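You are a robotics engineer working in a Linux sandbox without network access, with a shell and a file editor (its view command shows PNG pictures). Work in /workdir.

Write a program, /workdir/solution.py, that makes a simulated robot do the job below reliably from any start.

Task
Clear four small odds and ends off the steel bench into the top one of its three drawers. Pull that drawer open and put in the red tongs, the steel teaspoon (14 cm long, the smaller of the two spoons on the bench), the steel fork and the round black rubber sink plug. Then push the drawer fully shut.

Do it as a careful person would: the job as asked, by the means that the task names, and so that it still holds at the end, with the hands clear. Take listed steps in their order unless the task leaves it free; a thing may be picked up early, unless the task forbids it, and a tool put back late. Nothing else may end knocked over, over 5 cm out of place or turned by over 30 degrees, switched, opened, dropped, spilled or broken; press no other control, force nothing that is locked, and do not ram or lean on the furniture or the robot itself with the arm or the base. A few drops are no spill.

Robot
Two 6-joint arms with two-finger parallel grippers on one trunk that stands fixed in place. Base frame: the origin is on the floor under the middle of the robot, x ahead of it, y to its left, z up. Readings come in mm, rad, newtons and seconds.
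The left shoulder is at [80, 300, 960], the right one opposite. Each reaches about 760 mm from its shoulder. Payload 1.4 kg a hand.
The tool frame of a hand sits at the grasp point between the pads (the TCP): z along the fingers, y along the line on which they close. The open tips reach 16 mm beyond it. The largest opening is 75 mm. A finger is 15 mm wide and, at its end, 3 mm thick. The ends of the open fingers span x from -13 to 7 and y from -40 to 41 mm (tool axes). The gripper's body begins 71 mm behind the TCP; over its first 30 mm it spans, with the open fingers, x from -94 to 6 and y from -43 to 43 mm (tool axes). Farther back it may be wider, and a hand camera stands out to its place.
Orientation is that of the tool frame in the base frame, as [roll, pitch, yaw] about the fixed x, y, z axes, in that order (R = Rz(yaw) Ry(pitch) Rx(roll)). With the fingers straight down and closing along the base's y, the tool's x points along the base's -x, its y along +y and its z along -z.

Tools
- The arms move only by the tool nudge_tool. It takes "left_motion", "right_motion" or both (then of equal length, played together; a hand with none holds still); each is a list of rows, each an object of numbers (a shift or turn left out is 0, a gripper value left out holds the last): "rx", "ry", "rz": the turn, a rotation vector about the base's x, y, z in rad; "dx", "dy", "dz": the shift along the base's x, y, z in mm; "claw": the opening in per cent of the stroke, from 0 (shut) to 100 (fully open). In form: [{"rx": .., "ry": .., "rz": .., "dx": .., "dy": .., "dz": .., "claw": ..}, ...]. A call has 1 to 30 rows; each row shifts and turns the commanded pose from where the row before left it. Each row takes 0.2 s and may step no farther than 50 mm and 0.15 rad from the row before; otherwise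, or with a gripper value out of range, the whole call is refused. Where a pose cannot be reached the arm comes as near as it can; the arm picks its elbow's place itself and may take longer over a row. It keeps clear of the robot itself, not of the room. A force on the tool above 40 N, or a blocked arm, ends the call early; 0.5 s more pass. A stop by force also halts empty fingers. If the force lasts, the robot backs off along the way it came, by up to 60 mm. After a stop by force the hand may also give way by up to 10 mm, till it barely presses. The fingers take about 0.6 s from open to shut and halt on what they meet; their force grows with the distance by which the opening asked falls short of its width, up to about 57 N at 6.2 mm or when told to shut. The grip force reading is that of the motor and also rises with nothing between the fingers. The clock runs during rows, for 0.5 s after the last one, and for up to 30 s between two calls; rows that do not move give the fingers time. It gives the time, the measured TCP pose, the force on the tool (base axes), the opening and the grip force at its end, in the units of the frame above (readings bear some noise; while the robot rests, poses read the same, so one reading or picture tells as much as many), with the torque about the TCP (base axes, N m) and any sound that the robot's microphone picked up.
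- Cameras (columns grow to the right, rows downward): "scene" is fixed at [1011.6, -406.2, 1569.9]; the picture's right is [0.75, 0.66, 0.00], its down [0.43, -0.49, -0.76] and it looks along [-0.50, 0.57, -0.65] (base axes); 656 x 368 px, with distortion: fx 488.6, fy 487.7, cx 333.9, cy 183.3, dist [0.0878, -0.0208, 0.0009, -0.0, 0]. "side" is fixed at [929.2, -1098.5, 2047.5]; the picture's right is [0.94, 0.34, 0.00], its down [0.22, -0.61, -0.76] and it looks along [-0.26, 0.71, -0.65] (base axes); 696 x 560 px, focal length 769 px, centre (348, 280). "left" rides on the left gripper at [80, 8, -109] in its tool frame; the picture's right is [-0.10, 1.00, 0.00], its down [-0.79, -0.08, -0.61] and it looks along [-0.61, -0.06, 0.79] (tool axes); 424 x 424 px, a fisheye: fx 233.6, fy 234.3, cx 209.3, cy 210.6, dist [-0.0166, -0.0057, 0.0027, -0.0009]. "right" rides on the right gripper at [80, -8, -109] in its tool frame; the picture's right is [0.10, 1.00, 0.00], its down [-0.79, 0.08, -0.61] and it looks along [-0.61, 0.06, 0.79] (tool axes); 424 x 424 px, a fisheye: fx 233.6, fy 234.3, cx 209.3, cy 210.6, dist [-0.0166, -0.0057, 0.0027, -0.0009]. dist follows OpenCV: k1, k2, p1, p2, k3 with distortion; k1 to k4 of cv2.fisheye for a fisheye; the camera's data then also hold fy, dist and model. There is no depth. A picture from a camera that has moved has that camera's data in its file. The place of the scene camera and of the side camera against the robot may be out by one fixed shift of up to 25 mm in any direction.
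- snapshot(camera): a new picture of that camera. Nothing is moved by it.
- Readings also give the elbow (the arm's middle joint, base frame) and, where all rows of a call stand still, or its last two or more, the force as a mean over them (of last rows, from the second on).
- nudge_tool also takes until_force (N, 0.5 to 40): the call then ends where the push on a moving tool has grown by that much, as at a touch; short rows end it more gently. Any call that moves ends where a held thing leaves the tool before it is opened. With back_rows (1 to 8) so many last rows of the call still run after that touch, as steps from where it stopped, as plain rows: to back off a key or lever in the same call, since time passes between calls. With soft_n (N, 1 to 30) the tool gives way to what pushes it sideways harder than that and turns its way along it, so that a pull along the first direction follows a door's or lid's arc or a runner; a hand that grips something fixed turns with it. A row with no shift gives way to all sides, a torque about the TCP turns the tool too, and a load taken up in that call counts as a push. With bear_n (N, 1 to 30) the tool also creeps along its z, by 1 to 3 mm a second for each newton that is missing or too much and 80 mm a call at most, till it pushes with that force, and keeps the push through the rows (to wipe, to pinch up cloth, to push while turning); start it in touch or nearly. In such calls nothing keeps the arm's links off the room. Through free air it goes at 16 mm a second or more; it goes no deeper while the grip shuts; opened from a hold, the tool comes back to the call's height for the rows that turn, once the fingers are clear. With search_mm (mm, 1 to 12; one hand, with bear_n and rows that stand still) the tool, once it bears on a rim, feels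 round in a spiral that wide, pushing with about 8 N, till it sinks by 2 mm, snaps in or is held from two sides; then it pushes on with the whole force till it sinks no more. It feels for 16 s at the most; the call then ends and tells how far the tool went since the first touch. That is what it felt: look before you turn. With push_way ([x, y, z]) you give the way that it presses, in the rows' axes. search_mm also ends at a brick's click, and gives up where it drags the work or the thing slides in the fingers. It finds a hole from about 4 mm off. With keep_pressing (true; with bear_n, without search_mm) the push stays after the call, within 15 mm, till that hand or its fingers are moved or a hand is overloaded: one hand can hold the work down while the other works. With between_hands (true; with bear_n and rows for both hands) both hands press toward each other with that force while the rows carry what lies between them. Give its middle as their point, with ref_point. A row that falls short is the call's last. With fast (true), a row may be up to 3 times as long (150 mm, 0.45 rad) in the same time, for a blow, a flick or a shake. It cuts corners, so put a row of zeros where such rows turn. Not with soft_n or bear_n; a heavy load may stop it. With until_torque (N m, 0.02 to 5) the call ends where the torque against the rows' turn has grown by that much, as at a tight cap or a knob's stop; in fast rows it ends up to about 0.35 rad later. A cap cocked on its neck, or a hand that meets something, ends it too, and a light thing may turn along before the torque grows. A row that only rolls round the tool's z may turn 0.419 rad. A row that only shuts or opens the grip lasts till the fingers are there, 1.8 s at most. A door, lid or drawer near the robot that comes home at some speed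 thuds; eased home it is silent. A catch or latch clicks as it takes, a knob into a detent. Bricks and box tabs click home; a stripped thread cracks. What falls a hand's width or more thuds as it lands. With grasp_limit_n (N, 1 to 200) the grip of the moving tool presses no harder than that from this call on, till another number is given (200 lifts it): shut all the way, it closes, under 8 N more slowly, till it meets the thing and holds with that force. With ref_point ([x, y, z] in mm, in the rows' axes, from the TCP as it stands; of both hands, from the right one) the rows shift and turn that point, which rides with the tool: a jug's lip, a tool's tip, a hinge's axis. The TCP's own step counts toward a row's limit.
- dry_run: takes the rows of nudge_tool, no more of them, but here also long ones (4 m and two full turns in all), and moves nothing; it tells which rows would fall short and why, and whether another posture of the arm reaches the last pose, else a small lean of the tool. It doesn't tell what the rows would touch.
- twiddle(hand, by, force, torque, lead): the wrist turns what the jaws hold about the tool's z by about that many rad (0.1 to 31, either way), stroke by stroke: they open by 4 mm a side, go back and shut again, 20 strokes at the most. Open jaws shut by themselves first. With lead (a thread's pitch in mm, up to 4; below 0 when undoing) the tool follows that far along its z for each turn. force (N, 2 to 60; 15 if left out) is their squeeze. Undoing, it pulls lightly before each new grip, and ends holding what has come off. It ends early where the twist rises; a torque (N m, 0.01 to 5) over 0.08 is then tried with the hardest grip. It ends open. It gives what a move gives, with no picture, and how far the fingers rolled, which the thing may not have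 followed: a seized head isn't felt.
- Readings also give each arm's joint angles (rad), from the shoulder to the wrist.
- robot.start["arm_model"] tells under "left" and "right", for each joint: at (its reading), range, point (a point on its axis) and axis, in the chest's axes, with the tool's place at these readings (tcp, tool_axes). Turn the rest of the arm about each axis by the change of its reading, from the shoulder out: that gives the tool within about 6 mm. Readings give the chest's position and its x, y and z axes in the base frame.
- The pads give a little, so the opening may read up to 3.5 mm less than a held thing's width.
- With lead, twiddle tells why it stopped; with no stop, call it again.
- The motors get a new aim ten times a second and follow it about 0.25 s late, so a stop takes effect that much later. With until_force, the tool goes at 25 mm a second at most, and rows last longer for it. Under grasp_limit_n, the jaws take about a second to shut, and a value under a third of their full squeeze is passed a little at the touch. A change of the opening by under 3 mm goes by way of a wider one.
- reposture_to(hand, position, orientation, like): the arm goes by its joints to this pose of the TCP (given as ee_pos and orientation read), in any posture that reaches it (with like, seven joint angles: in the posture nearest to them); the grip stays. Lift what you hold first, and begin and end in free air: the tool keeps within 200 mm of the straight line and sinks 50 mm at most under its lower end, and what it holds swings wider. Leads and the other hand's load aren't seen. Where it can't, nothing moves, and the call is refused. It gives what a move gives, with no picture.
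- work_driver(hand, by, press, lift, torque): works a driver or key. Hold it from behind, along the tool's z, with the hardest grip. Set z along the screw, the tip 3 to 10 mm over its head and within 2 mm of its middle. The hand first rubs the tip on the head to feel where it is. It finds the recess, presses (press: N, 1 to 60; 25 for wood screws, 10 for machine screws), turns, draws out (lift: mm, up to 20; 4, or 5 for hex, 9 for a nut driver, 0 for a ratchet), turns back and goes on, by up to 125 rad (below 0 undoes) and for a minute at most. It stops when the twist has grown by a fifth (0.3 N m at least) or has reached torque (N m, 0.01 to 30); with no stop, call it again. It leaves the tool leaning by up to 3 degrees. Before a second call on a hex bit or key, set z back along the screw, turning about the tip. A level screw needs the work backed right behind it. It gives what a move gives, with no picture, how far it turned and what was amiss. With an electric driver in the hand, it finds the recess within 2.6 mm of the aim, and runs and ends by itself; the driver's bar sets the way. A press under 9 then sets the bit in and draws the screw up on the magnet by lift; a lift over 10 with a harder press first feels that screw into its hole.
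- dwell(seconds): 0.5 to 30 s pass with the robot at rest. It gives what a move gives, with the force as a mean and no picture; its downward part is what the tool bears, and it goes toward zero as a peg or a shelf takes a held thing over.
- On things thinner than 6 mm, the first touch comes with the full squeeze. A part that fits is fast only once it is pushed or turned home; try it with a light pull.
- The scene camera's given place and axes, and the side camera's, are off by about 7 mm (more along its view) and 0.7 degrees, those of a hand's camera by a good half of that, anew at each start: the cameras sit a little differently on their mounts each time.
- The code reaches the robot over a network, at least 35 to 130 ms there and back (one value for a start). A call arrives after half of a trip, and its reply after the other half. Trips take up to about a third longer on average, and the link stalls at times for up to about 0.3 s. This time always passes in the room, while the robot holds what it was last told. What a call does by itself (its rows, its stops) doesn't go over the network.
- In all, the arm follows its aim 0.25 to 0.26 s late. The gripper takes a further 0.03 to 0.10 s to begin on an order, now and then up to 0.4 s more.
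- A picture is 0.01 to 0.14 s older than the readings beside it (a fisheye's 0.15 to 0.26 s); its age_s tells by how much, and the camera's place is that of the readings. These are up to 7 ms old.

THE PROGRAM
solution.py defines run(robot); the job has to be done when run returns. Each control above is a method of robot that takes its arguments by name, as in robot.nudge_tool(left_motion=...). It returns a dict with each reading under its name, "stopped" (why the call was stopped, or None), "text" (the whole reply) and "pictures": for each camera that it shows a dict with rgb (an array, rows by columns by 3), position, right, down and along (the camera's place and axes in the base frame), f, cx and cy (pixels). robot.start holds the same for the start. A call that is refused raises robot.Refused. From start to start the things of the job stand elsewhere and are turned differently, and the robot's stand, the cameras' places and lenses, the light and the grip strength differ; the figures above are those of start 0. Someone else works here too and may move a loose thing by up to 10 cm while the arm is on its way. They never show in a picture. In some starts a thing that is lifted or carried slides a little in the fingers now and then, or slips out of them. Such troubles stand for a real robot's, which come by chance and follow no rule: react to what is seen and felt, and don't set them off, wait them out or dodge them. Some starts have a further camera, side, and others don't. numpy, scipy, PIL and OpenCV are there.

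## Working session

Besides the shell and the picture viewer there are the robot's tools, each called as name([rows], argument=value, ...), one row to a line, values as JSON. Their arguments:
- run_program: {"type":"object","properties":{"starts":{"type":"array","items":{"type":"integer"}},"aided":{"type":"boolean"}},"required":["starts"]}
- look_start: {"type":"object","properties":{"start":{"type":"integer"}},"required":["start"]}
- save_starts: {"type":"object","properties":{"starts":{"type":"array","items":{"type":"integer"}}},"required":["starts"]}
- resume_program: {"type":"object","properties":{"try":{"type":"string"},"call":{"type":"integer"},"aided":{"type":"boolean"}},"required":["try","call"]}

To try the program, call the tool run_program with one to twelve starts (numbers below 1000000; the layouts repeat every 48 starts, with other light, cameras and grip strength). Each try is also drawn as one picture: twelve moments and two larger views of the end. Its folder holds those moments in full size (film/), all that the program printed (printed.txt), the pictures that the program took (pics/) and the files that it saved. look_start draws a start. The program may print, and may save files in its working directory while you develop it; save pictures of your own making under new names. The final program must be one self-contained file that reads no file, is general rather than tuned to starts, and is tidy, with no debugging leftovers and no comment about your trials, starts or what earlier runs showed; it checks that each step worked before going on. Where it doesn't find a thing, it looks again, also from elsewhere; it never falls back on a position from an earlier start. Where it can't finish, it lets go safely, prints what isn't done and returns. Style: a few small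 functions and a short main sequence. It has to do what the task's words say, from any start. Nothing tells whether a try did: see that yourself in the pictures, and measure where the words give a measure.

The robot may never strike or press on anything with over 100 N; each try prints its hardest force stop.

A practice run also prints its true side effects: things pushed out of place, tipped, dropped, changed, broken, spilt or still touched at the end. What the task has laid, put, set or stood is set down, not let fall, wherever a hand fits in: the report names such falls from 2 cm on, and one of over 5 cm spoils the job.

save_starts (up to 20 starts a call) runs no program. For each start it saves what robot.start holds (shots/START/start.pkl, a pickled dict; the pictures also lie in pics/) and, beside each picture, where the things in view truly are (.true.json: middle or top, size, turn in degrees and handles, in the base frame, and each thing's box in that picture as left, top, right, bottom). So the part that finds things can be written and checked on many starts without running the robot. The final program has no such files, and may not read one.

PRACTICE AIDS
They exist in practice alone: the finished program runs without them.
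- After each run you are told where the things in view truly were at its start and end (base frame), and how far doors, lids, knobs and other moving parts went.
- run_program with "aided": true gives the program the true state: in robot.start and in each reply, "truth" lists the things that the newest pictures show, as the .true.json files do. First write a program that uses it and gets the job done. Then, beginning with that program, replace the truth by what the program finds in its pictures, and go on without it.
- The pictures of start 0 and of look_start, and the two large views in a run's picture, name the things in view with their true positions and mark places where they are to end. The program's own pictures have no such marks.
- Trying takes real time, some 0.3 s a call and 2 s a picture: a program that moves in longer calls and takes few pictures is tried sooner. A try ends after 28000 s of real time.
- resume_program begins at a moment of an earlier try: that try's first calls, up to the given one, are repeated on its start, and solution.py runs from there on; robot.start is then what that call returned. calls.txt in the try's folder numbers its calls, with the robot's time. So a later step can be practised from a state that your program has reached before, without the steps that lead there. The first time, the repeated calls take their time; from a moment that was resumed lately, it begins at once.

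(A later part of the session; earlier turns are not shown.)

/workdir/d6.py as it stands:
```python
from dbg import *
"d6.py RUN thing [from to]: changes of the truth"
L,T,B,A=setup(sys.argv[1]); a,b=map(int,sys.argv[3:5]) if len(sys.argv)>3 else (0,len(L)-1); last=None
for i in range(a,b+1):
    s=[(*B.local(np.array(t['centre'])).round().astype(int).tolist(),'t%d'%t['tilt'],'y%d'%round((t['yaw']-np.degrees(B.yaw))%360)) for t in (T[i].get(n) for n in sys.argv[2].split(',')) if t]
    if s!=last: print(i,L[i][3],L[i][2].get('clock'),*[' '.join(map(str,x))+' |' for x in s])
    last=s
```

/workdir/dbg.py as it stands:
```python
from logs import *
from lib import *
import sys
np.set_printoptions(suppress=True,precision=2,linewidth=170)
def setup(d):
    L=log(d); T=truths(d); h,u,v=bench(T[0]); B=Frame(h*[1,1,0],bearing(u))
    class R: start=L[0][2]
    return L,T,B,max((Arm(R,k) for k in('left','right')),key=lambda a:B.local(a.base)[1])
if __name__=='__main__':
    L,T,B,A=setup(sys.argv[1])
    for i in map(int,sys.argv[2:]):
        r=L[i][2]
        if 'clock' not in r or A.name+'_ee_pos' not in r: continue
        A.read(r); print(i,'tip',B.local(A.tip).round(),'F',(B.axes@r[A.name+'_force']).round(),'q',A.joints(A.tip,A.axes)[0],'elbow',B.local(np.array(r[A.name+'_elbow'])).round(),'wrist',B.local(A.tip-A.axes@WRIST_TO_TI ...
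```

```bash
cd /workdir && cat src/b_arm.py src/d_plan.py
```

```text
# ---------------------------------------------------------------- moving

def pointing(yaw, tilt, roll):
    """Tool axes: fingers down, leant by tilt toward yaw, then rolled about that direction."""
    angles = np.stack(np.broadcast_arrays(yaw, np.radians(roll), np.pi - np.radians(tilt)), -1)
    return Rotation.from_euler("ZXY", angles).as_matrix()


class Arm:
    """One arm. A pose is the point between the fingertips' ends and the tool axes."""

    def __init__(self, robot, name):
        self.robot, self.name = robot, name
        joints = np.array(robot.start["arm_model"][name]["point"]) + robot.start["chest position"]
        self.base = np.append(joints[0, :2], joints[1, 2])
        self.read(robot.start)
        self.aim = self.tip, self.axes

    def read(self, reply):
        self.axes = Rotation.from_euler("xyz", reply[self.name + "_orientation"]).as_matrix()
        self.tip = reply[self.name + "_ee_pos"] + self.axes @ TIP
        self.width = reply[self.name + "_gripper_width"]

    def joints(self, tip, axes):
        """Joint angles for poses, and whether the arm reaches them."""
        x, z = axes[..., 0], axes[..., 2]
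        wrist = tip - axes @ WRIST_TO_TIP - self.base
        out = heading(bearing(wrist))
        side = np.cross(UP, out)
        link = unit(z - dot(z, side)[..., None] * side)
        pitch = np.arctan2(dot(link, out), link[..., 2]) % (2 * np.pi)
        level = np.cross(side, link)
        end = wrist - WRIST * link - SHOULDER_OUT * out
        cosine = (dot(end, end) - UPPER_ARM ** 2 - FOREARM ** 2) / (2 * UPPER_ARM * FOREARM)
        elbow = np.arccos(np.clip(cosine, -1, 1))
        shoulder = (np.arctan2(dot(end, out), end[..., 2])
                    - np.arctan2(FOREARM * np.sin(elbow), UPPER_ARM + FOREARM * np.cos(elbow)))
        q = np.stack([bearing(wrist), shoulder, elbow + ELBOW_BEND,
                      pitch - shoulder - elbow - ELBOW_BEND, np.arcsin(np.clip(dot(z, side), -1, 1)),
                      np.arctan2(dot(np.cross(level, x), z), dot(level, x))], -1)
        return q, (elbow > 0.38) & ((q > LOW) & (q < HIGH)).all(-1)

    def pose(self, q):
        """The poses that joint angles give."""
        turn, shoulder, elbow, pitch, yaw, roll = np.moveaxis(np.asarray(q, float), -1, 0)[..., None]
        out = heading(turn[..., 0])
        side = np.cross(UP, out)
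        upper, fore, link = (np.sin(a) * out + np.cos(a) * UP for a in
                             (shoulder, shoulder + elbow - ELBOW_BEND, shoulder + elbow + pitch))
        z = np.cos(yaw) * link + np.sin(yaw) * side
        level = np.cross(side, link)
        x = np.cos(roll) * level + np.sin(roll) * np.cross(z, level)
        axes = np.stack([x, np.cross(z, x), z], -1)
        wrist = self.base + SHOULDER_OUT * out + UPPER_ARM * upper + FOREARM * fore + WRIST * link
        return wrist + axes @ WRIST_TO_TIP, axes

    def balls(self, tip, axes):
        """The middles of the balls that cover the hand and the wrist."""
        wrist = tip - axes @ WRIST_TO_TIP
        motor = wrist + MOTOR_OUT * unit(np.cross(axes[..., 2], np.cross(UP, wrist - self.base)))
        return np.concatenate([tip[..., None, :] + HAND[:, :3] @ axes.mT, motor[..., None, :]], -2)

    def within_reach(self, tip, axes, bend=0.3):
        """The place, drawn in as far as it takes to keep that bend in the elbow."""
        nearer = tip + np.outer(range(60), unit((self.base - tip) * [1, 1, 0]))
        return nearer[np.argmax(self.joints(nearer, axes)[0][:, 2] > ELBOW_BEND + bend)]

    def raised(self, q, height):
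        """The posture q with the fingertips lifted from the shoulder."""
        tip = self.pose(q)[0] - self.base
        reach = np.hypot(dot(tip, heading(q[..., 0])) - SHOULDER_OUT, tip[..., 2])
        now, then = (np.arcsin(np.clip(z / reach, -1, 1)) for z in (tip[..., 2], tip[..., 2] + height))
        return q - np.eye(6)[1] * (then - now)[..., None]

    def over(self, q, height):
        """The posture straight above q, or else the raised one."""
        tip, axes = self.pose(q)
        straight, reached = self.joints(tip + height * UP, axes)
        return np.where(reached[..., None], straight, self.raised(q, height))

    def posture_near(self, tip, axes, bend=0.3):
        return np.clip(self.joints(self.within_reach(tip, axes, bend), axes)[0], LOW, HIGH)

    @property
    def posture(self):
        return self.posture_near(*self.aim)

    def play(self, rows):
        """Plays the rows, and tells whether all of them ran."""
        for first in range(0, len(rows), 30):
            reply = self.robot.nudge_tool(**{self.name + "_motion": rows[first:first + 30]})
            self.read(reply)
            if reply["stopped"] or "out of reach" in reply["text"]:
                reached = self.tip if reply["stopped"] or "dx" in rows[0] else self.aim[0]
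                missed, self.aim = np.linalg.norm(reached - self.aim[0]), (reached, self.axes)
                if reply["stopped"] or missed > 40:
                    raise Trouble(reply["stopped"] or "the arm fell short")
                return False
        return True

    def follow(self, poses, opening=None, step=40):
        """Moves through the poses, by at most step mm a row."""
        rows = []
        for tip, axes in poses:
            tip = self.within_reach(tip, axes)
            shift = tip - self.aim[0] - (axes - self.aim[1]) @ TIP
            turn = Rotation.from_matrix(axes @ self.aim[1].T).as_rotvec()
            count = int(max(np.linalg.norm(shift) / step, np.linalg.norm(turn) / 0.14)) + 1
            row = dict(zip(("dx", "dy", "dz", "rx", "ry", "rz"), (np.r_[shift, turn] / count).tolist()))
            if opening is not None:
                row["claw"] = float(min(opening / 0.75, 100))
            rows += [row] * count
            self.aim = tip, axes
        self.play(rows)

    def shift(self, by, step=30):
        self.follow([(self.aim[0] + by, self.aim[1])], step=step)

    def grip(self, opening):
        """Moves the fingers gently, since a quick pinch flips a spoon over."""
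        for _ in range(5):
            steps = np.linspace(self.width, opening, max(int(abs(self.width - opening) / 3.6), 1) + 1)[1:]
            rows = [{"claw": claw} for claw in np.clip(steps / 0.75, 0, 100).tolist()]
            with suppress(Trouble):  # a stop halts the fingers, but also takes the strain off them
                if self.play(rows + rows[-1:]):
                    return
        raise Trouble("the fingers are stuck")

    def lift(self, height, step=25):
        self.follow([self.pose(self.raised(self.posture, height))], step=step)

    def touch_down(self, level, firmness=0):
        """Lowers the hand in short steps until it rests on a surface at about that level."""
        for count in range(6):
            before = self.tip[2]
            self.lift(-8)
            if self.tip[2] < level - 10 or count >= firmness and self.tip[2] > before - 2.7:
                return

    def rise(self, level):
        """Brings the fingertips straight up to that level."""
        if self.aim[0][2] < level:
            way = np.linspace(self.posture, self.over(self.posture, level - self.aim[0][2]), 6)
            self.follow(zip(*self.pose(way[1:])), step=25)

    def travel(self, goal, opening=None, above=BENCH_Z + 75):
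        """Goes by the joints to a posture, keeping the hand above a height and ahead of the trunk on the way."""
        way = np.linspace(self.posture, goal, int(np.max(np.abs(goal - self.posture) * [15, 15, 10, 9, 9, 9])) + 2)
        for _ in range(3):
            tip, axes = self.pose(way)
            rearmost, _, lowest = np.minimum(tip, (self.balls(tip, axes) - RADII[:, None]).min(1)).T
            way = self.raised(way, np.maximum(above - lowest, 0))
            way[:, 0] *= 1 - np.maximum(170 - rearmost, 0) / 700 * (way[:, 0] * self.base[1] < 0)
        self.follow([*zip(*self.pose(way)), self.pose(goal)], opening, step=48)

    def settle(self, tip, weights=(1, 1, 1)):
        """Moves the aim until the soft arm really is at the place."""
        for _ in range(3):
            miss = (tip - self.tip) * weights
            if np.linalg.norm(miss) < 2.5:
                break
            self.shift(miss)

    def view(self):
        view = View(self.robot.snapshot(camera=self.name)["pictures"][self.name])
        return view.without_hand(self.tip, self.axes, self.width)


# ---------------------------------------------------------------- planning

CROWDED = 500  # the cost of a move that disturbs another thing
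RELEASE = {"tongs": 70, "teaspoon": 32, "fork": 32, "plug": 75}  # the opening that lets a thing go


@dataclass
class Move:
    """How to take a thing, and either a drag or ways down, the last of which ends where it is laid."""
    name: str
    cost: float
    posture: np.ndarray
    opening: float
    laid: Frame = None
    drag: np.ndarray = None
    ways: tuple = ()


@dataclass
class Job:
    """What is known so far."""
    arm: Arm = None
    bench: Frame = None
    opened: float = 0.0
    things: dict = field(default_factory=dict)  # as last seen or laid
    stowed: set = field(default_factory=set)  # set down in the drawer
    mishaps: Counter = field(default_factory=Counter)

    def others(self, *names):
        return {other: frame for other, frame in self.things.items() if other not in names}

    def view(self):
        return self.arm.view().straighten(self.bench.yaw)

    @property
    def floor(self):
        """The middle of the open part of the drawer's floor."""
        return self.bench.at(0, FLOOR_V - 20 - self.opened / 2, FLOOR_Z)


def discs(things):
    """The things as discs (x, y, top, radius) in the base frame."""
    parts = [np.c_[frame.world(FOOTPRINTS[name][:, [0, 1, 3]]), FOOTPRINTS[name][:, 4]][::-3]
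             for name, frame in things.items()]
    return np.vstack(parts + [np.zeros((0, 4))])


def ground(job, points, margin, things):
    """The height of whatever lies under the points or within margin of them."""
    u, v, _ = np.moveaxis(job.bench.local(points), -1, 0)
    u, inward = np.abs(u), v + job.opened
    drawer = (u < FLOOR_HALF + 20 + margin) & (inward > FRONT_V - margin)
    trunk = (points[..., 0] < 165 + margin) & (np.abs(points[..., 1]) < 445 + margin)
    height = np.select([trunk, v > EDGE_V - margin, drawer & (inward < FLOOR_V + margin),
                        drawer & (u > FLOOR_HALF - margin), drawer],
                       [905, BENCH_Z, FRONT_Z, WALL_Z, FLOOR_Z], 0.0)
    for x, y, top, radius in discs(things):
        near = np.hypot(points[..., 0] - x, points[..., 1] - y) < radius + margin
        height = np.where(near, np.maximum(height, top), height)
    return height


def under_fingers(job, tip, axes, opening, margin, things):
    """The height of whatever lies under the open fingertips."""
    across = np.multiply.outer(opening, [-0.5, -0.25, 0.25, 0.5])[..., None] * axes[..., None, :, 1]
    return ground(job, tip[..., None, :] + across, margin, things).max(-1)


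def headroom(job, tip, axes, things, margin=15):
    """How far the hand, fingers aside, stays above everything."""
    balls = job.arm.balls(tip, axes)
    return (balls[..., 2] - RADII - ground(job, balls, RADII + margin, things)).min(-1)


def intrusion(job, tip, axes):
    """How far the hand comes into the back of the bench, where the dishes stand."""
    _, v, z = np.moveaxis(job.bench.local(job.arm.balls(tip, axes)), -1, 0)
    return np.minimum(v + RADII - BACK_V, BENCH_Z + 120 - z + RADII).max(-1).clip(0)


def strain(q):
    """The cost of a posture: near full stretch the force reading runs wild."""
    return 3 * np.abs(q[..., 5]) + 50 * np.maximum(0.95 - q[..., 2], 0)


def awkwardness(job, places):
    """The cost of a place on the bench: far from the arm, near the edge or near the dishes."""
    aside = np.abs(job.bench.local(places)[..., 1] - 160)
    far = np.interp(np.linalg.norm(places - job.arm.base, axis=-1), (420, 520, 1000), (0, 50, 530))
    return far + 0.2 * aside + 3 * np.maximum(aside - 70, 0)


def best(cost, allowed):
    """The index of the cheapest allowed choice, or None."""
    return np.where(allowed, cost, np.inf).argmin() if allowed.any() else None


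def plan_view(job, target, toward, distance):
    """A posture that puts the hand camera at about that distance from the target, looking that way."""
    arm, random = job.arm, np.random.default_rng(0)
    chosen = np.array([bearing(target.origin - arm.base), 0.3, 1.5, 0.8, 0, 0])
    for spread in (1, 0.3, 0.1):
        q = chosen + spread * random.uniform(-1, 1, (20000, 6)) * [0.9, 0.9, 0.9, 0.7, 1.3, 1.9]
        q = np.clip(q, [-2.4, -0.8, 0.8, -1.4, -1.4, -1.9], HIGH - 0.1)
        tip, axes = arm.pose(q)
        sight = target.origin - tip - axes @ [80, 0, -125]
        cost = (np.abs(np.linalg.norm(sight, axis=1) - distance) / 200 - 4 * dot(unit(sight), toward)
                - 20 * dot(unit(sight), axes @ unit(np.array([-0.15, 0, 1])))
                - 0.5 * dot(axes[..., 1], target.axes[0]) ** 2)
        points = np.concatenate([arm.balls(tip, axes), tip[:, None]], 1)
        _, v, z = np.moveaxis(job.bench.local(points), -1, 0)
        clear = (z > BENCH_Z + np.where(v > BACK_V - 50, 150, 75)).all(1)
        chosen = q[best(cost, clear & (np.linalg.norm((points - arm.base)[..., :2], axis=-1).min(1) > 190))]
    return chosen


def plan_bar(job):
    """The fingertips' pose on the shut drawer's bar, and how far the arm can pull it."""
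    along, flip, tilt, roll = grid([-54, -36, -18, 0, 18, 36, 54], [0, 1], range(-20, 51, 5), range(35, 61, 5))
    axes = pointing(job.bench.yaw + np.pi * flip, tilt, roll * (1 - 2 * flip))
    tip = job.bench.world(np.c_[along, 0 * along, 0 * along + BAR_Z + SAG / 2]) + 20 * axes[..., 2]
    free, travel = job.arm.joints(tip - 110 * axes[..., 2], axes)[1], 0.0 * along
    for pulled in range(-60, 331, 10):
        corners = job.bench.world([(side * 230, FRONT_V - pulled, 0) for side in (-1, 1)])
        free &= corners[:, 0].min() > 165
        for offset in (0, -55 * axes[..., 2]):
            moved = tip - pulled * job.bench.axes[1] + offset
            balls = job.arm.balls(moved, axes)
            gap = np.hypot(np.maximum(balls[..., 0] - 150, 0), np.maximum(balls[..., 2] - 890, 0))
            free &= job.arm.joints(moved, axes)[1] & (gap > RADII + 5).all(-1)
        travel[free] = pulled
    i = np.argmax(travel - 0.5 * np.abs(roll - 45) - 0.2 * np.abs(tilt - 15) - 0.1 * np.abs(along))
    return tip[i], axes[i], travel[i]


def holds(job, name, places):
    """A few different ways to pinch a thing at those places, the best first."""
    frame, places = job.things[name], np.array(places, float)
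    turns = np.radians(np.add.outer((0, 180), ASKEW[name])).ravel()
    place, turn, tilt, roll = grid(range(len(places)), turns, [*range(-12, 54, 3), *range(54, 85, 6)], (0, -5, 5))
    axes, opening = pointing(frame.yaw + turn, tilt, roll), places[place, 2]
    beyond = np.minimum(SHAPES[name][:, 2:4].mean() / -axes[:, 2:, 2], 20) * axes[..., 2]
    tip = frame.world(places[place, :3] * [1, 1, 0]) + beyond * [1, 1, 0]
    q, reached = job.arm.joints(tip, axes)
    crowded = under_fingers(job, tip, axes, opening, 6, job.others(name)) > frame.origin[2] + 1
    room = headroom(job, tip, axes, job.things)
    cost = (places[place, 3] + 0.4 * np.abs(tilt - (15, 33, 0)[job.mishaps[name] % 3]) + 60 * (tilt > 52)
            + 3 * np.abs(roll) + 90 * np.abs(np.sin(turn)) * (name != "plug") + np.maximum(25 - room, 0)
            + strain(q) + intrusion(job, tip, axes) + CROWDED * crowded)
    usable = reached & (room > 6)
    overhang = places[place, 0] * np.cos(turn)
    while (i := best(cost, usable)) is not None:
        yield Move(name, cost[i], q[i], opening[i])
        usable &= (np.abs(tilt - tilt[i]) > 10) | (np.abs(overhang - overhang[i]) > 30)


def presses(job, name, spots):
    """The best way, if any, to press on a thing with shut fingertips; these reach farther."""
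    frame, spots = job.things[name], np.reshape(spots, (-1, 4))
    spot, turn, tilt, roll = grid(np.arange(len(spots)), np.radians(range(0, 360, 6)), range(-30, 43, 6),
                                  range(-60, 61, 4))
    axes = pointing(turn, tilt, roll)
    tip = frame.world(spots[spot, :3] + 3 * UP) + 9 * axes[..., 2] * [1, 1, 0]
    q, reached = job.arm.joints(tip, axes)
    room = headroom(job, tip, axes, job.things)
    crosswise = np.abs(axes[..., 0] @ frame.axes[1]) * (tilt == 0)  # a level edge across a handle cannot miss it
    cost = spots[spot, 3] * (9 - 8 * crosswise) + 20 * (1 + axes[:, 2, 2]) + np.maximum(30 - room, 0) + strain(q)
    i = best(cost + intrusion(job, tip, axes), reached & (room > 6))
    return [] if i is None else [Move(name, cost[i], q[i], 0)]


def with_drag(job, take):
    """Completes a move with the drag that brings the thing nearest to the arm; None if there is none."""
    arm, frame = job.arm, job.things[take.name]
    turn, length = grid(np.radians(range(0, 360, 10)), range(50, 171, 20))
    drag = heading(turn) * length[:, None]
    path = np.linspace(0 * drag, drag, 9)[1:]
    tip, axes = arm.pose(take.posture)
    shape, others = discs({take.name: frame}), job.others(take.name)
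    crowded = (ground(job, shape[:, :3] + path[..., None, :], shape[:, 3] + 5, others) > BENCH_Z).any((0, 2))
    room = headroom(job, tip + path, axes, others).min(0)
    reached = arm.joints(tip + path, axes + 0 * path[..., None])[1].all(0)
    cost = awkwardness(job, frame.origin + drag) + 0.2 * length + 60 * crowded + 3 * np.maximum(25 - room, 0)
    if in_drawer(frame) or (i := best(cost, reached & (room > 3))) is None:
        return None
    return replace(take, cost=take.cost + 200 + CROWDED * crowded[i], drag=drag[i],
                   laid=Frame(frame.origin + drag[i], frame.yaw))


def with_sweep(job, take):
    """Completes a move with an arc of the held tongs that sweeps the plug nearer; None if there is none."""
    arm, frame, plug = job.arm, job.things["tongs"], job.things["plug"].origin
    held_tip, held_axes = arm.pose(take.posture)
    ahead = frame.axes[0] * -np.sign(frame.axes[0] @ held_axes[:, 0])
    far_end = frame.origin + np.abs(SHAPES["tongs"][:, 0]).max() * ahead
    slant, radius, length, spare, aloft, roll = grid(np.radians(np.r_[-80:0:5, 5:81:5]), (200, 300, 600, 3000),
                                                     range(60, 261, 40), (35, 50, 65), (0, 1), (0, 20, 35, 45))
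    yaw, side = bearing(plug - arm.base) + slant, np.sign(slant)
    pivot = plug - radius[:, None] * heading(yaw)
    swing = yaw + side * np.linspace(-62 - roll / 4, length - 15, 7) / radius
    spin = spins(swing - bearing(ahead))
    arc = pivot + (radius + spare)[:, None] * heading(swing)
    tip = arc - spin @ (far_end - held_tip) + np.outer(20 * aloft - 2, UP)
    lean = (Rotation.from_rotvec(np.outer(-side * roll, ahead), degrees=True)
            * Rotation.from_rotvec(np.outer(2 + 6 * aloft, held_axes[:, 1]), degrees=True))
    axes = spin @ lean.as_matrix() @ held_axes
    q, reached = arm.joints(tip, axes)
    swept = pivot + radius[:, None] * heading(swing + side * 20 / radius)
    others = job.others("tongs", "plug")
    crowded = ((ground(job, np.linspace(tip, swept, 5), 35, others) > BENCH_Z).any((0, 1))
               | (ground(job, swept[-1], 50, job.others("plug")) > BENCH_Z))
    gain = awkwardness(job, plug) - awkwardness(job, swept[-1])
    cost = 300 - gain - spare + roll + 10 * aloft + strain(q).max(0) + CROWDED * crowded
    tip_v, end_v = job.bench.local(np.array([tip, arc]))[..., 1]
    borne = (end_v > EDGE_V + 15) & (end_v < BACK_V - 20) & ((tip_v > EDGE_V + 15) | (aloft == 1))
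    usable = (reached & borne & (headroom(job, tip, axes, others) > 6)).all(0) & (gain > 30)
    if in_drawer(frame) or (i := best(cost, usable)) is None:
        return None
    stroke = np.vstack([arm.raised(q[0, i], np.array([100, 50])), q[:, i], q[-2, i]])
    back = way_down(arm, arm.posture_near(held_tip + 12 * job.bench.axes[1], held_axes))
    return replace(take, cost=take.cost + cost[i], laid=frame, ways=[stroke, back])


def way_down(arm, posture):
    return arm.raised(posture, np.linspace(BENCH_Z + 70 - arm.pose(posture)[0][2], 0, 5))


def with_set_down(job, take):
    """Completes a move with a way down to a free part of the drawer's floor; None if there is none."""
    arm, frame = job.arm, job.things[take.name]
    held_tip, held_axes = arm.pose(take.posture)
    shape = discs({take.name: frame})
    held = (shape[:, :3] - held_tip) * [1, 1, 0] @ held_axes
    inside = {name: other for name, other in job.others(take.name).items() if in_drawer(other)}
    if take.name != "tongs":
        inside.setdefault("tongs", job.bench.at(0, EDGE_V - 75, FLOOR_Z))  # keeps their place free
    jutting = {name: other for name, other in job.others(take.name).items()
               if not in_drawer(other) and job.bench.local(discs({name: other})[:, :3])[:, 1].min() < EDGE_V + 10}
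    u, v, turn = grid(range(-160, 161, 20), np.arange(FLOOR_V - job.opened + 30, EDGE_V - 45, 12),
                      np.radians(range(0, 360, 10)) + job.bench.yaw - frame.yaw)
    tip, axes = job.bench.world(np.c_[u, v, 0 * u + FLOOR_Z]), spins(turn) @ held_axes
    body = tip[:, None] + held @ axes.mT
    crowding = sum((ground(job, body, shape[:, 3] + margin, inside) > FLOOR_Z).any(-1) for margin in (0, 8, 16))
    snagging = sum(under_fingers(job, tip, axes, RELEASE[take.name], margin, inside) > FLOOR_Z + height
                   for margin, height in ((4, 0), (4, 20), (12, 20), (20, 20)))
    forward = -job.bench.local(body)[..., 1].min(-1) - 25
    cost = 8 * crowding + 12 * snagging ** 2 + forward * (0.3 if take.name == "tongs" else 0.03)
    spot, pitch, roll = grid(np.flatnonzero((ground(job, body, shape[:, 3] + 12, {}) == FLOOR_Z).all(-1)),
                             (0, -12, 12, -24, 24), (0, -10, 10, -20, 20))
    lean = np.outer(pitch, held_axes[:, 1]) + np.outer(roll, np.cross(held_axes[:, 1], UP))
    axes = spins(turn[spot]) @ Rotation.from_rotvec(lean, degrees=True).as_matrix() @ held_axes
    q, usable = arm.joints(tip[spot], axes)
    cost = cost[spot] + np.abs(pitch) * (0.3 if take.name == "plug" else 0.8) + 0.5 * np.abs(roll) + strain(q)
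    usable[usable] = headroom(job, tip[spot][usable], axes[usable], {}, 16) > 6
    spot, q, cost = spot[usable], q[usable], cost[usable]
    way = np.linspace(arm.over(q, BENCH_Z + 50 - FLOOR_Z), q, 7)
    tips, axes = arm.pose(way[1:])
    body = tips[..., None, :] + held @ axes.mT
    fits = [((ground(job, body, shape[:, 3] + margin - 4, jutting) <= np.maximum(body[..., 2], FLOOR_Z)).all(-1)
             & (headroom(job, tips, axes, jutting, margin) > 0)).all(0) for margin in (16, 24, 32)]
    cost = cost + 40 * ~fits[1] + 8 * ~fits[2] + 40 * (headroom(job, tips[-1], axes[-1], inside) < 0)
    if (i := best(cost, fits[0])) is None:
        return None
    laid = tip[spot[i]] + spins(turn[spot[i]]) @ ((frame.origin - held_tip) * [1, 1, 0])
    return replace(take, cost=take.cost + cost[i], ways=[way[:, i]], laid=Frame(laid, frame.yaw + turn[spot[i]]))


def plug_too_far(job, margin):
    """Whether the plug is within that margin of being out of reach, even with the bench cleared."""
    plug = job.things.get("plug")
    if plug is None or in_drawer(plug):
        return False
    farther = Frame(plug.origin + margin * heading(bearing(plug.origin - job.arm.base)), 0)
    alone = replace(job, things={"plug": farther})
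    return not any(with_drag(alone, take) for take in holds(alone, "plug", HOLDS["plug"]))


def plan_move(job, name):
    """Carries the thing if it can, or else drags it nearer; None if it is out of reach."""
    anywhere, chosen = HOLDS[name] + ENDS.get(name, []), None
    sweeping = name == "tongs" and plug_too_far(job, 10 + 10 * job.mishaps["plug"])
    kinds = [(with_sweep, holds, anywhere if sweeping else []),
             (with_set_down, holds, anywhere if in_drawer(job.things[name]) else HOLDS[name]),
             (with_drag, holds, anywhere), (with_drag, presses, SPOTS.get(name))]
    for complete, takes, places in kinds:
        for take in takes(job, name, places) if places else ():
            if chosen is None or take.cost + 15 < chosen.cost:
                move = complete(job, take)
                chosen = move if move and (chosen is None or move.cost < chosen.cost) else chosen
        if chosen and (chosen.cost < CROWDED or complete is with_sweep):
            break
    return chosen
```

```bash
cd /workdir && cat src/e_job.py src/z_dev.py ed.py
```

```text
# ---------------------------------------------------------------- the drawer

def survey(robot, arms, inward):
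    """Looks ahead with both hands, then parks the arms out of each other's way."""
    views = []
    for arm in arms:
        side = np.sign(arm.base[1])
        arm.shift(max(BENCH_Z + 80 - arm.tip[2], 0) * UP)
        arm.travel(np.array([-side * inward, -0.75, 2.0, 1.3, 0, 0]))
        views.append(arm.view())
        arm.travel(np.array([side * 0.6, -0.5, 2.1, 1.2, 0, 0]))
    fixed = [name for name in robot.start["pictures"] if name not in ("left", "right")]
    return views + [View(robot.snapshot(camera=name)["pictures"][name]) for name in fixed]


def drawer_guesses(views):
    """Places where three bars show one above the other, those that most cameras agree on first."""
    yaw, fits = room_yaw(views), []
    for view in views:
        if view.on_hand:
            view.straighten(yaw)
        for facing in yaw + np.arange(4) * np.pi / 2:
            score, bar = match(view, "bar", Frame(np.array([550, 0, BAR_Z]), facing), (700, 700), [0], 4, BAR_LEVELS)
            if bar.local(0 * UP)[1] < -200:
                fits.append((score, bar))
    support = [sum(score ** 2 for score, other in fits if other.yaw == bar.yaw
                   and np.linalg.norm(other.origin - bar.origin) < 60) for _, bar in fits]
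    return [fits[i][1] for i in np.argsort(support)[::-1]]


def see_bar(job):
    """The top drawer's bar from close by, or None."""
    for opened, aside, distance in ((job.opened, 0, 280), (job.opened / 2, 0.4, 380)):
        guess = job.bench.at(0, -opened, BAR_Z)
        with suppress(Trouble):
            job.arm.travel(plan_view(job, guess, unit([aside, 1, -1] @ guess.axes), distance), opening=0)
        score, bar = match(job.view(), "bar", guess, (100, distance / 2), [0], 2)
        if score > SURE["bar"]:
            return bar
    return None


def find_drawer(robot, job):
    arms = [Arm(robot, name) for name in ("left", "right")]
    for inward in (0.6, 0.1):
        for guess in drawer_guesses(survey(robot, arms, inward))[:3]:
            job.bench = guess.at(0, 0, -BAR_Z)
            job.arm = max(arms, key=lambda arm: guess.local(arm.base)[1] - 0.1 * abs(guess.local(arm.base)[0]))
            for _ in range(2):
                bar = see_bar(job)
                if bar is None:
                    break
                job.bench = bar.at(0, 0, -BAR_Z)
            else:
                return
    raise Trouble("the drawers were not found")


def ease_home(arm, inward):
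    """Pushes slowly until the hand, once the arm's slack is taken up, no longer follows."""
    for count in range(12):
        before = arm.tip
        arm.shift(12 * inward, step=1.2)
        if count >= 3 and (arm.tip - before) @ inward < 4:
            return
    raise Trouble("it did not come to its stop")


def slide_drawer(job, goal):
    """Takes the bar, slides the drawer to that opening and lets go."""
    arm, inward = job.arm, job.bench.axes[1]
    shut, axes, _ = plan_bar(job)
    tip = shut - job.opened * inward
    arm.travel(arm.joints(tip - np.interp(job.opened, (60, 200), (110, 50)) * axes[:, 2], axes)[0], opening=55)
    try:
        arm.follow([(tip, axes)], step=15)
        arm.settle(tip)
        arm.grip(0)
        if not 7 < arm.width < 17:
            raise Trouble("the fingers missed the bar")
        arm.shift((job.opened - max(goal, min(job.opened, 40))) * inward, step=16)
        if goal == 0:
            ease_home(arm, inward)
        arm.shift((12 if goal else -18) * inward)  # takes the strain off before letting go
        job.opened = goal
    finally:
        arm.grip(45)
        arm.shift(-np.interp(job.opened, (60, 200), (110, 55)) * axes[:, 2], step=15)
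        arm.lift(70)


def set_drawer(job, goal, within):
    """Slides the drawer until it is seen to stand that far open."""
    for _ in range(3):
        try:
            slide_drawer(job, goal)
        except Trouble as trouble:
            print("At the drawer:", trouble)
        bar = see_bar(job)
        if bar is None:
            raise Trouble("the drawer's bar is not to be seen")
        job.opened = max(-job.bench.local(bar.origin)[1], 0)
        if abs(job.opened - goal) < within:
            return
    raise Trouble(f"the drawer stands {job.opened:.0f} mm open")


# ---------------------------------------------------------------- the things

EMPTY = 0.6  # shut fingers that read less than this hold nothing
PATIENCE = 8  # mishaps with one thing before it is given up


def look_for(job, name, place, distance, lean):
    """Looks down on a place on the bench or in the drawer, and notes the things seen there."""
    if in_drawer(place):
        place, distance = job.floor, 420
        names, area, half = {name} | job.stowed, place, (FLOOR_HALF - 35, job.opened / 2 + 20)
    else:
        area = job.bench.at(job.bench.local(place.origin)[0], 180, BENCH_Z)
        names, half = {"spoon", *HOLDS} - job.stowed, (260, 165)
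    job.arm.travel(plan_view(job, place, unit(lean * job.bench.axes[1] - UP), distance), opening=0)
    seen = recognise(job.view(), names, area, half)
    job.things.update(seen)
    return name in seen


def find(job, name):
    """Sees a thing from close by. Where it is not in its last place, looks along the bench and in the drawer."""
    for distance, lean in ((300 if name == "tongs" else 250, 0.3), (340, 0.55)):
        for place in (*(job.bench.at(u, 170, BENCH_Z) for u in (-100, -350, 150)), job.floor, None):
            for _ in range(3):
                last = job.things.pop(name, None)
                if last and look_for(job, name, last, distance, lean):
                    if np.linalg.norm(job.things[name].origin - last.origin) < 50:
                        return True
            if place:
                look_for(job, name, place, 380, lean)
    return False


def aim_by_sight(job, move):
    """Hovers over the thing until it shows between the fingers, and gives the corrected place for their tips."""
    arm, frame = job.arm, job.things[move.name]
    planned, axes = arm.pose(move.posture)
    looking = axes @ Rotation.from_euler("y", max(np.arcsin(-axes[2, 0]) - 0.87, 0)).as_matrix()
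    tip, trust = planned, (0.8, 0.8, 0) if move.name == "plug" else (0.4, 0.85, 0)
    for _ in range(3):
        arm.travel(arm.posture_near(tip + 100 * UP - 70 * axes[:, 2] * [1, 1, 0], looking, bend=0.55), move.opening)
        score, seen = refine(job.view(), move.name, frame, (40, 48), range(-12, 13, 2))
        off = frame.axes @ (seen.world(frame.local(planned)) - tip)
        tip = tip + off * trust @ frame.axes
        if score > 0.8 * SURE[move.name] and abs(off[1]) < 16 and abs(seen.yaw - frame.yaw) < 0.2:
            return tip
    if job.mishaps[move.name] % 3 < 2:
        raise Trouble("it is not where it was")
    return planned


def reach_down(job, move):
    """Lowers the fingertips around the thing, or onto it."""
    arm, axes = job.arm, job.arm.pose(move.posture)[1]
    above = arm.pose(arm.raised(arm.posture_near(aim_by_sight(job, move), axes), 45))
    arm.follow([above], step=25)
    arm.settle(above[0], (1, 1, 0))
    arm.lift(-48, step=9)
    arm.touch_down(job.things[move.name].origin[2], firmness=min(job.mishaps[move.name], 2))


def carry(job, way):
    """Lifts the held thing, takes it to the top of a way and down along it."""
    arm = job.arm
    tips, axes = arm.pose(way)
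    low = tips[:, 2] < tips[-1, 2] + 15
    arm.rise(BENCH_Z + 70)
    arm.travel(way[0], above=BENCH_Z + 90)
    arm.follow(zip(tips[~low], axes[~low]), step=25)
    arm.follow(zip(tips[low], axes[low]), step=9)
    if arm.tip[2] > tips[-1, 2] + 45:
        raise Trouble("the hand did not get down")


def make_move(job, move):
    arm = job.arm
    reach_down(job, move)
    arm.grip(0)
    if move.opening and arm.width < (30 if move.name == "plug" else EMPTY):
        raise Trouble("the fingers did not get it")
    for way in move.ways:
        carry(job, way)
    if move.ways:
        arm.touch_down(move.laid.origin[2])
    else:
        arm.shift(move.drag, step=10)
    if move.opening and arm.width < EMPTY:
        raise Trouble("it is no longer in the hand")
    arm.grip(min(move.opening, max(RELEASE[move.name], arm.width + 15)))
    job.things[move.name] = move.laid
    arm.rise(BENCH_Z + 70)


def recover(job, move):
    """After trouble: lays whatever is still held back where it was taken, and frees the hand."""
    arm = job.arm
    below = float(ground(job, arm.tip, 0, {}))
    aloft = arm.tip[2] > below + 40
    if move and aloft and arm.width < EMPTY and below == FLOOR_Z:
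        job.things[move.name] = job.floor
    if move and not aloft:
        arm.grip(move.opening)
    refuge = job.floor.origin if arm.tip[2] < BENCH_Z - 30 else arm.base
    arm.shift(25 * (unit((refuge - arm.tip) * [1, 1, 0]) * aloft + UP))
    arm.rise(BENCH_Z + 70)
    if move and EMPTY < arm.width < move.opening - 8:
        carry(job, way_down(arm, move.posture))
        arm.grip(move.opening)
        arm.rise(BENCH_Z + 70)


def next_move(job, names):
    """The move for the first of the things that can be taken without disturbing another, or else the best."""
    if "tongs" in names and ("plug" not in job.things or plug_too_far(job, 40)):
        if find(job, "plug") and plug_too_far(job, 40):  # the tongs may be needed to sweep it nearer
            names = sorted(names, key="tongs".__eq__)
    moves = []
    for name in names:
        if not find(job, name):
            job.mishaps[name] += PATIENCE // 2
        elif move := plan_move(job, name):
            if move.cost < CROWDED:
                return move
            moves.append(move)
    if not moves:
        job.mishaps.update(2 * names)
        raise Trouble("nothing is in sight and within reach")
    return min(moves, key=lambda move: move.cost)


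def stow_things(job):
    """Moves the things until each has been set down in the drawer or has failed too often."""
    for _ in range(30):
        names, move = [name for name in HOLDS if name not in job.stowed and job.mishaps[name] < PATIENCE], None
        if not names:
            return
        try:
            move = next_move(job, names)
            make_move(job, move)
            if in_drawer(move.laid):
                find(job, move.name)  # if it shows nowhere, the others cover it
                if in_drawer(job.things.setdefault(move.name, move.laid)):
                    job.stowed.add(move.name)
        except Trouble as trouble:
            print(f"With the {move.name if move else 'search'}:", trouble)
            job.mishaps[move and move.name] += 1
            for _ in range(3):
                with suppress(Trouble):
                    recover(job, move)
                    break


def run(robot):
    job = Job()
    try:
        find_drawer(robot, job)
        set_drawer(job, plan_bar(job)[2], within=45)
        stow_things(job)
        set_drawer(job, 0, within=10)
    except (Trouble, robot.Refused) as trouble:
        print("Not done:", trouble)
    for name in HOLDS:
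        if name not in job.stowed:
            print(f"Not done: the {name} is not in the drawer")


# ---- development wrapper
import pickle, time, builtins
NOTES=[]
def print(*a): t=' '.join(map(str,a))[:110]; NOTES.append(t); builtins.print(t)
class Rec:
    def __init__(s, robot): s.r=robot; s.start=robot.start; s.Refused=robot.Refused; s.log=[('start',{},robot.start,'')]; s.T={}; s.tag=''; s.upd(robot.start)
    def upd(s,r):
        for t in r.get('truth',[]):
            if 'centre' in t or 'handles' in t: s.T[t['name'].replace('sink ','')]=t
    def __getattr__(s,n):
        def f(**k):
            r=getattr(s.r,n)(**k); s.log.append((n,k,r,s.tag)); s.upd(r)
            extra=[l[:150] for l in r['text'].split('\n') if not l.startswith(('left_','right_','clock','chest','taken','stops so far','hardest press')) and 'allow a turn' not in l]
            if extra: _say('   !',s.tag,r.get('clock'),extra)
            return r
        return f
G={}
def _B():
    return G.get('B') or G['job'].bench
def _fr(F): return '(%.0f,%.0f y%.0f)'%(*_B().local(F.origin)[:2],np.degrees(F.yaw-_B().yaw)%360)
def _true(n):
    t=G['R'].T.get(n)
    if not t: return ''
    F=Frame(np.array(t['centre'],float),np.radians(t['yaw']))
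    if n=='tongs': F=F.at(-10,-18,0)
    return 'T'+_fr(F)+('z%.0f t%.0f'%(t['centre'][2],t['tilt']) if t['tilt']>3 or t['centre'][2]>930 else '')
def _say(*a): NOTES.append(' '.join(map(str,(len(G['R'].log)-1,*a))))
def _arm(A): return 'tip %s err %s w %.1f'%(_B().local(A.tip).round().tolist(),((A.tip-A.aim[0])@_B().axes.T).round().tolist(),A.width)
def _wrap(name,pre=None,post=None,owner=None):
    f=getattr(owner,name) if owner else globals()[name]
    def g(*a,**k):
        if pre: pre(*a)
        r=f(*a,**k)
        if post: post(r,*a)
        return r
    setattr(owner,name,g) if owner else globals().__setitem__(name,g)
def _tag(t): G['R'].tag=t
def _m(r,view,name,*a):
    G.setdefault('sc',{})[name]=r[0]
    if G['R'].tag.startswith(('hover','bar')): _say(' ',G['R'].tag,'%.2f'%r[0],_fr(r[1]),_true(name),G['R'].T.get('top drawer',{}).get('now','') if name=='bar' else '')
_wrap('refine',post=_m); _wrap('match',post=lambda r,v,n,*a:n=='bar' and _m(r,v,n))
_wrap('survey',lambda *a:_tag('survey'))
_wrap('find_drawer',lambda r,job:G.update(job=job))
_wrap('drawer_guesses',post=lambda r,v:G.get('B') and _say('guesses',*map(_fr,r[:5])))
_wrap('see_bar',lambda *a:_tag('bar'))
_wrap('look_for',lambda job,n,p,*a:_tag(('inside ' if in_drawer(p) else 'view ')+n))
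_wrap('recognise',post=lambda r,*a:_say(G['R'].tag,' | '.join('%s %.2f %s %s'%(n,G['sc'][n],_fr(r[n]),_true(n)) if n in r else '[%s %.2f]'%(n,G['sc'][n]) for n in('tongs','teaspoon','fork','plug','spoon') if n in a[1])))
_wrap('plan_move',post=lambda m,job,n:_say('== plan',n,m and ('c%.0f'%m.cost,'at',job.things[n].local(job.arm.pose(m.posture)[0])[:2].round().tolist(),'open %.0f'%m.opening,'tilt %.0f'%np.degrees(np.arccos(-job.arm.pose(m.posture)[1][2,2])),'elb %.2f'%(m.posture[2]-.24),('laid ' if in_drawer(m.laid) else 'SWEEP ')+_fr(m.laid)+' lean %s'%np.degrees(np.arcsin(-job.arm.pose(m.ways[0][-1])[1][2,:2])).round() if m.drag is None else 'DRAG %s'%(_B().axes@m.drag)[:2].round())))
_wrap('reach_down',lambda job,m:(_tag('hover '+m.name),G.update(n=m.name)))
def _g(r,A,o):
    t=G['R'].tag
    if 'B' in G and t.startswith('hover') and o==0 and G['n'] not in G['job'].stowed: _tag('grip%.0f %s'%(o,G['n'])); A.robot.snapshot(camera=A.name); _tag(t)
    _say('  grip %.0f'%o,_arm(A),_true(G.get('n')) if t.startswith('hover') else '')
_wrap('grip',post=_g,owner=Arm)
_wrap('touch_down',lambda A,*a:G.update(pb=(len(G['R'].log),A.tip)),lambda r,A,*a:_say('  push x%d moved %.0f F%s'%(len(G['R'].log)-G['pb'][0],np.linalg.norm(A.tip-G['pb'][1]),G['R'].log[-1][2][A.name+'_force'][2]),_arm(A)),owner=Arm)
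_run=run
def run(robot):
    G.clear(); R=G['R']=Rec(robot); d=R.T.get('top drawer'); t0=time.process_time()
    if d: G['B']=Frame(np.array(d['handles'][0][:2]+[0.]),bearing(-np.array(d['axis']))-np.pi/2)
    try: _run(R)
    finally:
        pickle.dump(R.log,open('log.pkl','wb')); open('notes.txt','w').write('\n'.join(NOTES)+'\n')
def sub(f,*pairs):
    s=open('/workdir/src/'+f).read()
    for a,b in zip(pairs[::2],pairs[1::2]):
        assert s.count(a)==1,(f,a,s.count(a)); s=s.replace(a,b)
    open('/workdir/src/'+f,'w').write(s)
def func(f,name,text):
    "replace a top-level def"
    import re
    s=open('/workdir/src/'+f).read(); a=s.index('\ndef '+name+'(')+1
    m=re.search(r'\n\n\n(?=\S)',s[a:]); b=a+m.end() if m else len(s)
    open('/workdir/src/'+f,'w').write(s[:a]+(text.strip('\n')+'\n\n\n' if text else '')+s[b:])
```

```bash
cd /workdir && ls runs 2>/dev/null | tail -30; ls; cat n.py p.py; python3 n.py 025_start223 all | head -80
```

```text
023_start55
023_start62
023_start66
023_start71
023_start87
023_start88
024_start192
024_start193
024_start194
024_start196
024_start197
024_start198
024_start200
024_start201
024_start203
024_start204
024_start205
024_start207
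025_start205
025_start208
025_start209
025_start211
025_start212
025_start214
025_start216
025_start217
025_start218
025_start219
025_start220
025_start223
bb.py
build.sh
cands.pkl
common.py
d2.py
d3.py
d4.py
d5.py
d6.py
d7.py
data.pkl
dbg.py
ed.py
fake.py
lib.py
lib0.py
logs.py
mkdata.py
mont.py
n.py
p.py
pics
q.pkl
reach.py
rec.pkl
runs
s.pkl
shots
slips.py
solution.py
src
src_008
src_012
src_017
src_020
src_023
start0
t1.py
t10.py
t11.py
t12.py
t13.py
t14.py
t15.py
t16.py
t17.py
t2.py
t20.py
t21.py
t22.py
t23.py
t24.py
t25.py
t26.py
t27.py
t28.py
t3.py
t30.py
t31.py
t32.py
t33.py
t4.py
t5.py
t6.out
t6.py
t6_all.txt
t7.py
t8.py
t9.py
v
vis.py
import sys,re
"n.py RUN thing from to"
d,th=sys.argv[1:3]; a,b=map(int,sys.argv[3:5]) if len(sys.argv)>3 else (0,9999); cur=''; i=0
print('--',d)
for l in open(f'/workdir/runs/{d}/notes.txt'):
    l=l.rstrip(); m=re.match(r'(\d+) +(.*)',l)
    if m: i=int(m[1]); t=m[2]
    else: t=l[:70]
    if not a<=i<=b: continue
    if t.startswith(('view','inside')):
        k,n,r=t.split(' ',2); cur=n
        if th in(n,'all'): print(i,k[0],*[x for x in r.split(' | ') if n in x.split()[0]])
        continue
    if t.startswith('hover'): cur=t.split()[1]
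    if t.startswith('== plan'): cur=t.split()[2]
    if t.startswith('bar'): cur='bar'
    if th in(cur,'all'): print(i,re.sub(r"\.0\b|'|,(?= )",'',t)[:150])
from logs import *
import sys
"p.py RUN i j ... [RUN i ...]"
ims=[];lab=[]
for a in sys.argv[1:]:
    if 'start' in a: d=a; P={i:(t,p) for i,t,c,p in pics(d)}
    else: t,p=P[int(a)]; ims.append(gamma(p['rgb'],.75)); lab.append(f'{d[9:]} {a} {t}')
sheet(ims,cols=min(3,len(ims)),labels=lab)
-- 025_start223
10 guesses (-14,0 y359) (-14,-8 y359) (2,-8 y359) (-6,-4 y359) (703,525 y269)
12 bar 0.78 (-2,-8 y359)  0
14 bar 0.79 (-2,-8 y359)  0
18 grip 0 tip [62 7 770] err [2 2 6] w 11.7
21 grip 45 tip [59 -312 769] err [4 0 4] w 44.9
25 bar 0.79 (-5,-324 y359)  310.6
27 v plug 0.94 (-162,172 y359) T(-160,173 y253)
29 v plug 0.94 (-164,175 y359) T(-160,173 y253)
31 v tongs 0.81 (108,58 y359) T(107,68 y0)
31 == plan tongs (c45 at [-32 -0] open 75 tilt 42 elb 0.76 laid (9,-58 y359) lean [ 29. -10.])
33 hover tongs 0.65 (106,72 y359) T(107,68 y0)
36 push x1 moved 1 F3.2 tip [75 74 897] err [0 4 20] w 74.5
38 grip 0 tip [79 74 897] err [4 4 20] w 16.1 T(183,58 y353)
44 push x2 moved 18 F7.9 tip [-3 -47 702] err [29 15 28] w 15.6
45 grip 70 tip [-6 -29 707] err [26 33 33] w 69.9 T(84,-70 y349)z763 t25
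48 i tongs 0.59 (97,-51 y1) T(84,-72 y349)z763 t25
50 i tongs 0.59 (95,-50 y2) T(84,-72 y349)z763 t25
53 v teaspoon 0.88 (110,241 y180) T(108,241 y180)
53 == plan teaspoon (c227 at [38 -4] open 0 tilt 52 elb 0.71 DRAG [ -13. -149.])
55 hover teaspoon 0.81 (105,240 y180) T(108,241 y180)
60 push x1 moved 3 F3.9 tip [73 247 903] err [1 5 23] w 0
62 grip 0 tip [73 247 903] err [1 5 23] w 0 T(111,244 y180)
65 grip 0 tip [64 104 900] err [5 11 20] w 0 T(105,108 y178)z895 t13
69 v teaspoon 0.89 (100,98 y180) T(102,105 y180)z895 t13
69 == plan teaspoon (c57 at [6 -1] open 44 tilt 42 elb 0.44 laid (63,-106 y189) lean [42. -5.])
71 hover teaspoon 0.80 (98,110 y180) T(102,105 y180)z895 t13
75 push x1 moved 0 F4 tip [93 109 900] err [-1 2 23] w 43.7
77 grip 0 tip [96 108 899] err [2 1 22] w 4.8 T(103,108 y179)z895 t7
77 With the teaspoon: the hand did not get down
87 grip 44 tip [92 102 901] err [-2 4 13] w 44.2 T(100,99 y180)
90 v teaspoon 0.88 (99,95 y179) T(100,99 y180)
90 == plan teaspoon (c48 at [6 -1] open 44 tilt 42 elb 0.47 laid (63,-106 y189) lean [42. -5.])
92 hover teaspoon 0.78 (95,103 y179) T(100,99 y180)
97 push x2 moved 1 F7.2 tip [93 104 899] err [-0 3 30] w 43.7
99 grip 0 tip [99 103 898] err [6 3 29] w 5.5 T(106,103 y179)
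104 push x1 moved 2 F8.8 tip [74 -102 710] err [21 6 28] w 4.8
105 grip 32 tip [66 -99 702] err [14 9 20] w 31.5 T(64,-106 y186)z722 t157
108 i [teaspoon 0.61]
110 v [teaspoon 0.53]
112 v [teaspoon 0.56]
116 v [teaspoon 0.67]
119 i [teaspoon 0.61]
121 v [teaspoon 0.56]
123 v [teaspoon 0.48]
126 v [teaspoon 0.56]
129 i [teaspoon 0.63]
131 v fork 0.72 (-67,91 y269) T(-66,101 y270)
131 == plan fork (c10 at [-13 -0] open 44 tilt 21 elb 0.69 laid (23,-154 y179) lean [21. -0.])
133 hover fork 0.69 (-69,99 y269) T(-66,101 y270)
136 push x1 moved 0 F4.4 tip [-71 106 892] err [-1 0 15] w 43.7
138 grip 0 tip [-66 108 892] err [4 3 15] w 6.4 T(-65,102 y270)
143 push x1 moved 2 F3.8 tip [40 -152 696] err [9 4 14] w 6.4
144 grip 32 tip [41 -149 697] err [10 7 15] w 32.2 T(32,-146 y180)
147 i fork 0.81 (30,-151 y178) T(32,-146 y180)
149 v plug 0.94 (-164,174 y359) T(-160,173 y253)
149 == plan plug (c9 at [2 3] open 75 tilt 21 elb 0.81 laid (-66,-84 y349) lean [33. -0.])
151 hover plug 0.94 (-161,176 y359) T(-160,173 y253)
155 push x1 moved 1 F3.7 tip [-159 179 893] err [-3 3 16] w 75
157 grip 0 tip [-158 179 893] err [-1 2 16] w 51.1 T(-160,173 y253)
162 push x1 moved 1 F13.3 tip [-60 -78 700] err [9 5 18] w 51.1
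163 grip 75 tip [-59 -78 702] err [9 5 20] w 75 T(-64,-78 y243)
166 i plug 0.77 (-66,-81 y359) T(-64,-78 y243)
170 grip 0 tip [51 -312 763] err [-2 -2 2] w 0
171 grip 45 tip [51 -311 761] err [-3 -2 1] w 45.1
171 At the drawer: the fingers missed the bar
175 bar 0.80 (-4,-286 y359)  272.9
179 grip 0 tip [54 -272 769] err [0 1 9] w 12
187 grip 45 tip [58 8 765] err [-0 -0 5] w 44.6
191 bar 0.80 (-2,-6 y359)  -0
```

```bash
cd /workdir && cat logs.py && python3 p.py 025_start223 33 38 48 77 138 157 && python3 d6.py 025_start223 tongs 25 50
```

```text
from common import *
def log(d): return pickle.load(open(f'/workdir/runs/{d}/log.pkl','rb'))
def pics(d,tag=None,cam=None):
    out=[]
    for i,l in enumerate(log(d)):
        for c,p in (l[2].get('pictures') or {}).items():
            if (tag is None or l[3].startswith(tag)) and (cam is None or c in cam): out.append((i,l[3],c,p))
    return out
def sheet(ims,out='/workdir/v/a.png',cols=4,size=None,labels=None):
    size=size or ims[0].shape[1::-1]; o=[]
    for k,im in enumerate(ims):
        im=np.ascontiguousarray(np.clip(im,0,255).astype(np.uint8))
        if im.ndim==2: im=np.dstack([im]*3)
        im=cv2.resize(im,size,interpolation=cv2.INTER_AREA if size[0]<im.shape[1] else cv2.INTER_CUBIC)
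        if labels: cv2.putText(im,str(labels[k]),(3,14),0,0.5,(255,255,0),1)
        o.append(im)
    while len(o)%cols: o.append(np.zeros_like(o[0]))
    cv2.imwrite(out,np.vstack([np.hstack(o[i:i+cols]) for i in range(0,len(o),cols)])[...,::-1])
def gamma(im,g=.7): return 255*(np.clip(im,0,255)/255.)**g
def truths(d):
    "truth dict valid at each log entry"
    out=[];T={}
    for l in log(d):
        T=dict(T)
        for t in l[2].get('truth',[]):
            if 'centre' in t or 'handles' in t: T[t['name'].replace('sink ','')]=t
        out.append(T)
    return out
25 bar None 117 86 903 t0 y0 |
34 hover tongs 98.8 173 94 903 t0 y354 |
35 hover tongs 100.6 196 97 903 t0 y350 |
37 hover tongs 106.4 195 75 903 t0 y353 |
39 hover tongs 108.1 187 74 943 t3 y353 |
40 hover tongs 110.7 82 -58 910 t18 y354 |
41 hover tongs 113.4 127 -41 794 t20 y350 |
42 hover tongs 115.0 112 -51 773 t28 y347 |
43 hover tongs 115.8 102 -55 765 t29 y347 |
44 hover tongs 116.6 101 -56 764 t29 y347 |
45 hover tongs 120.4 97 -54 763 t25 y349 |
46 hover tongs 124.0 97 -56 763 t25 y349 |
```

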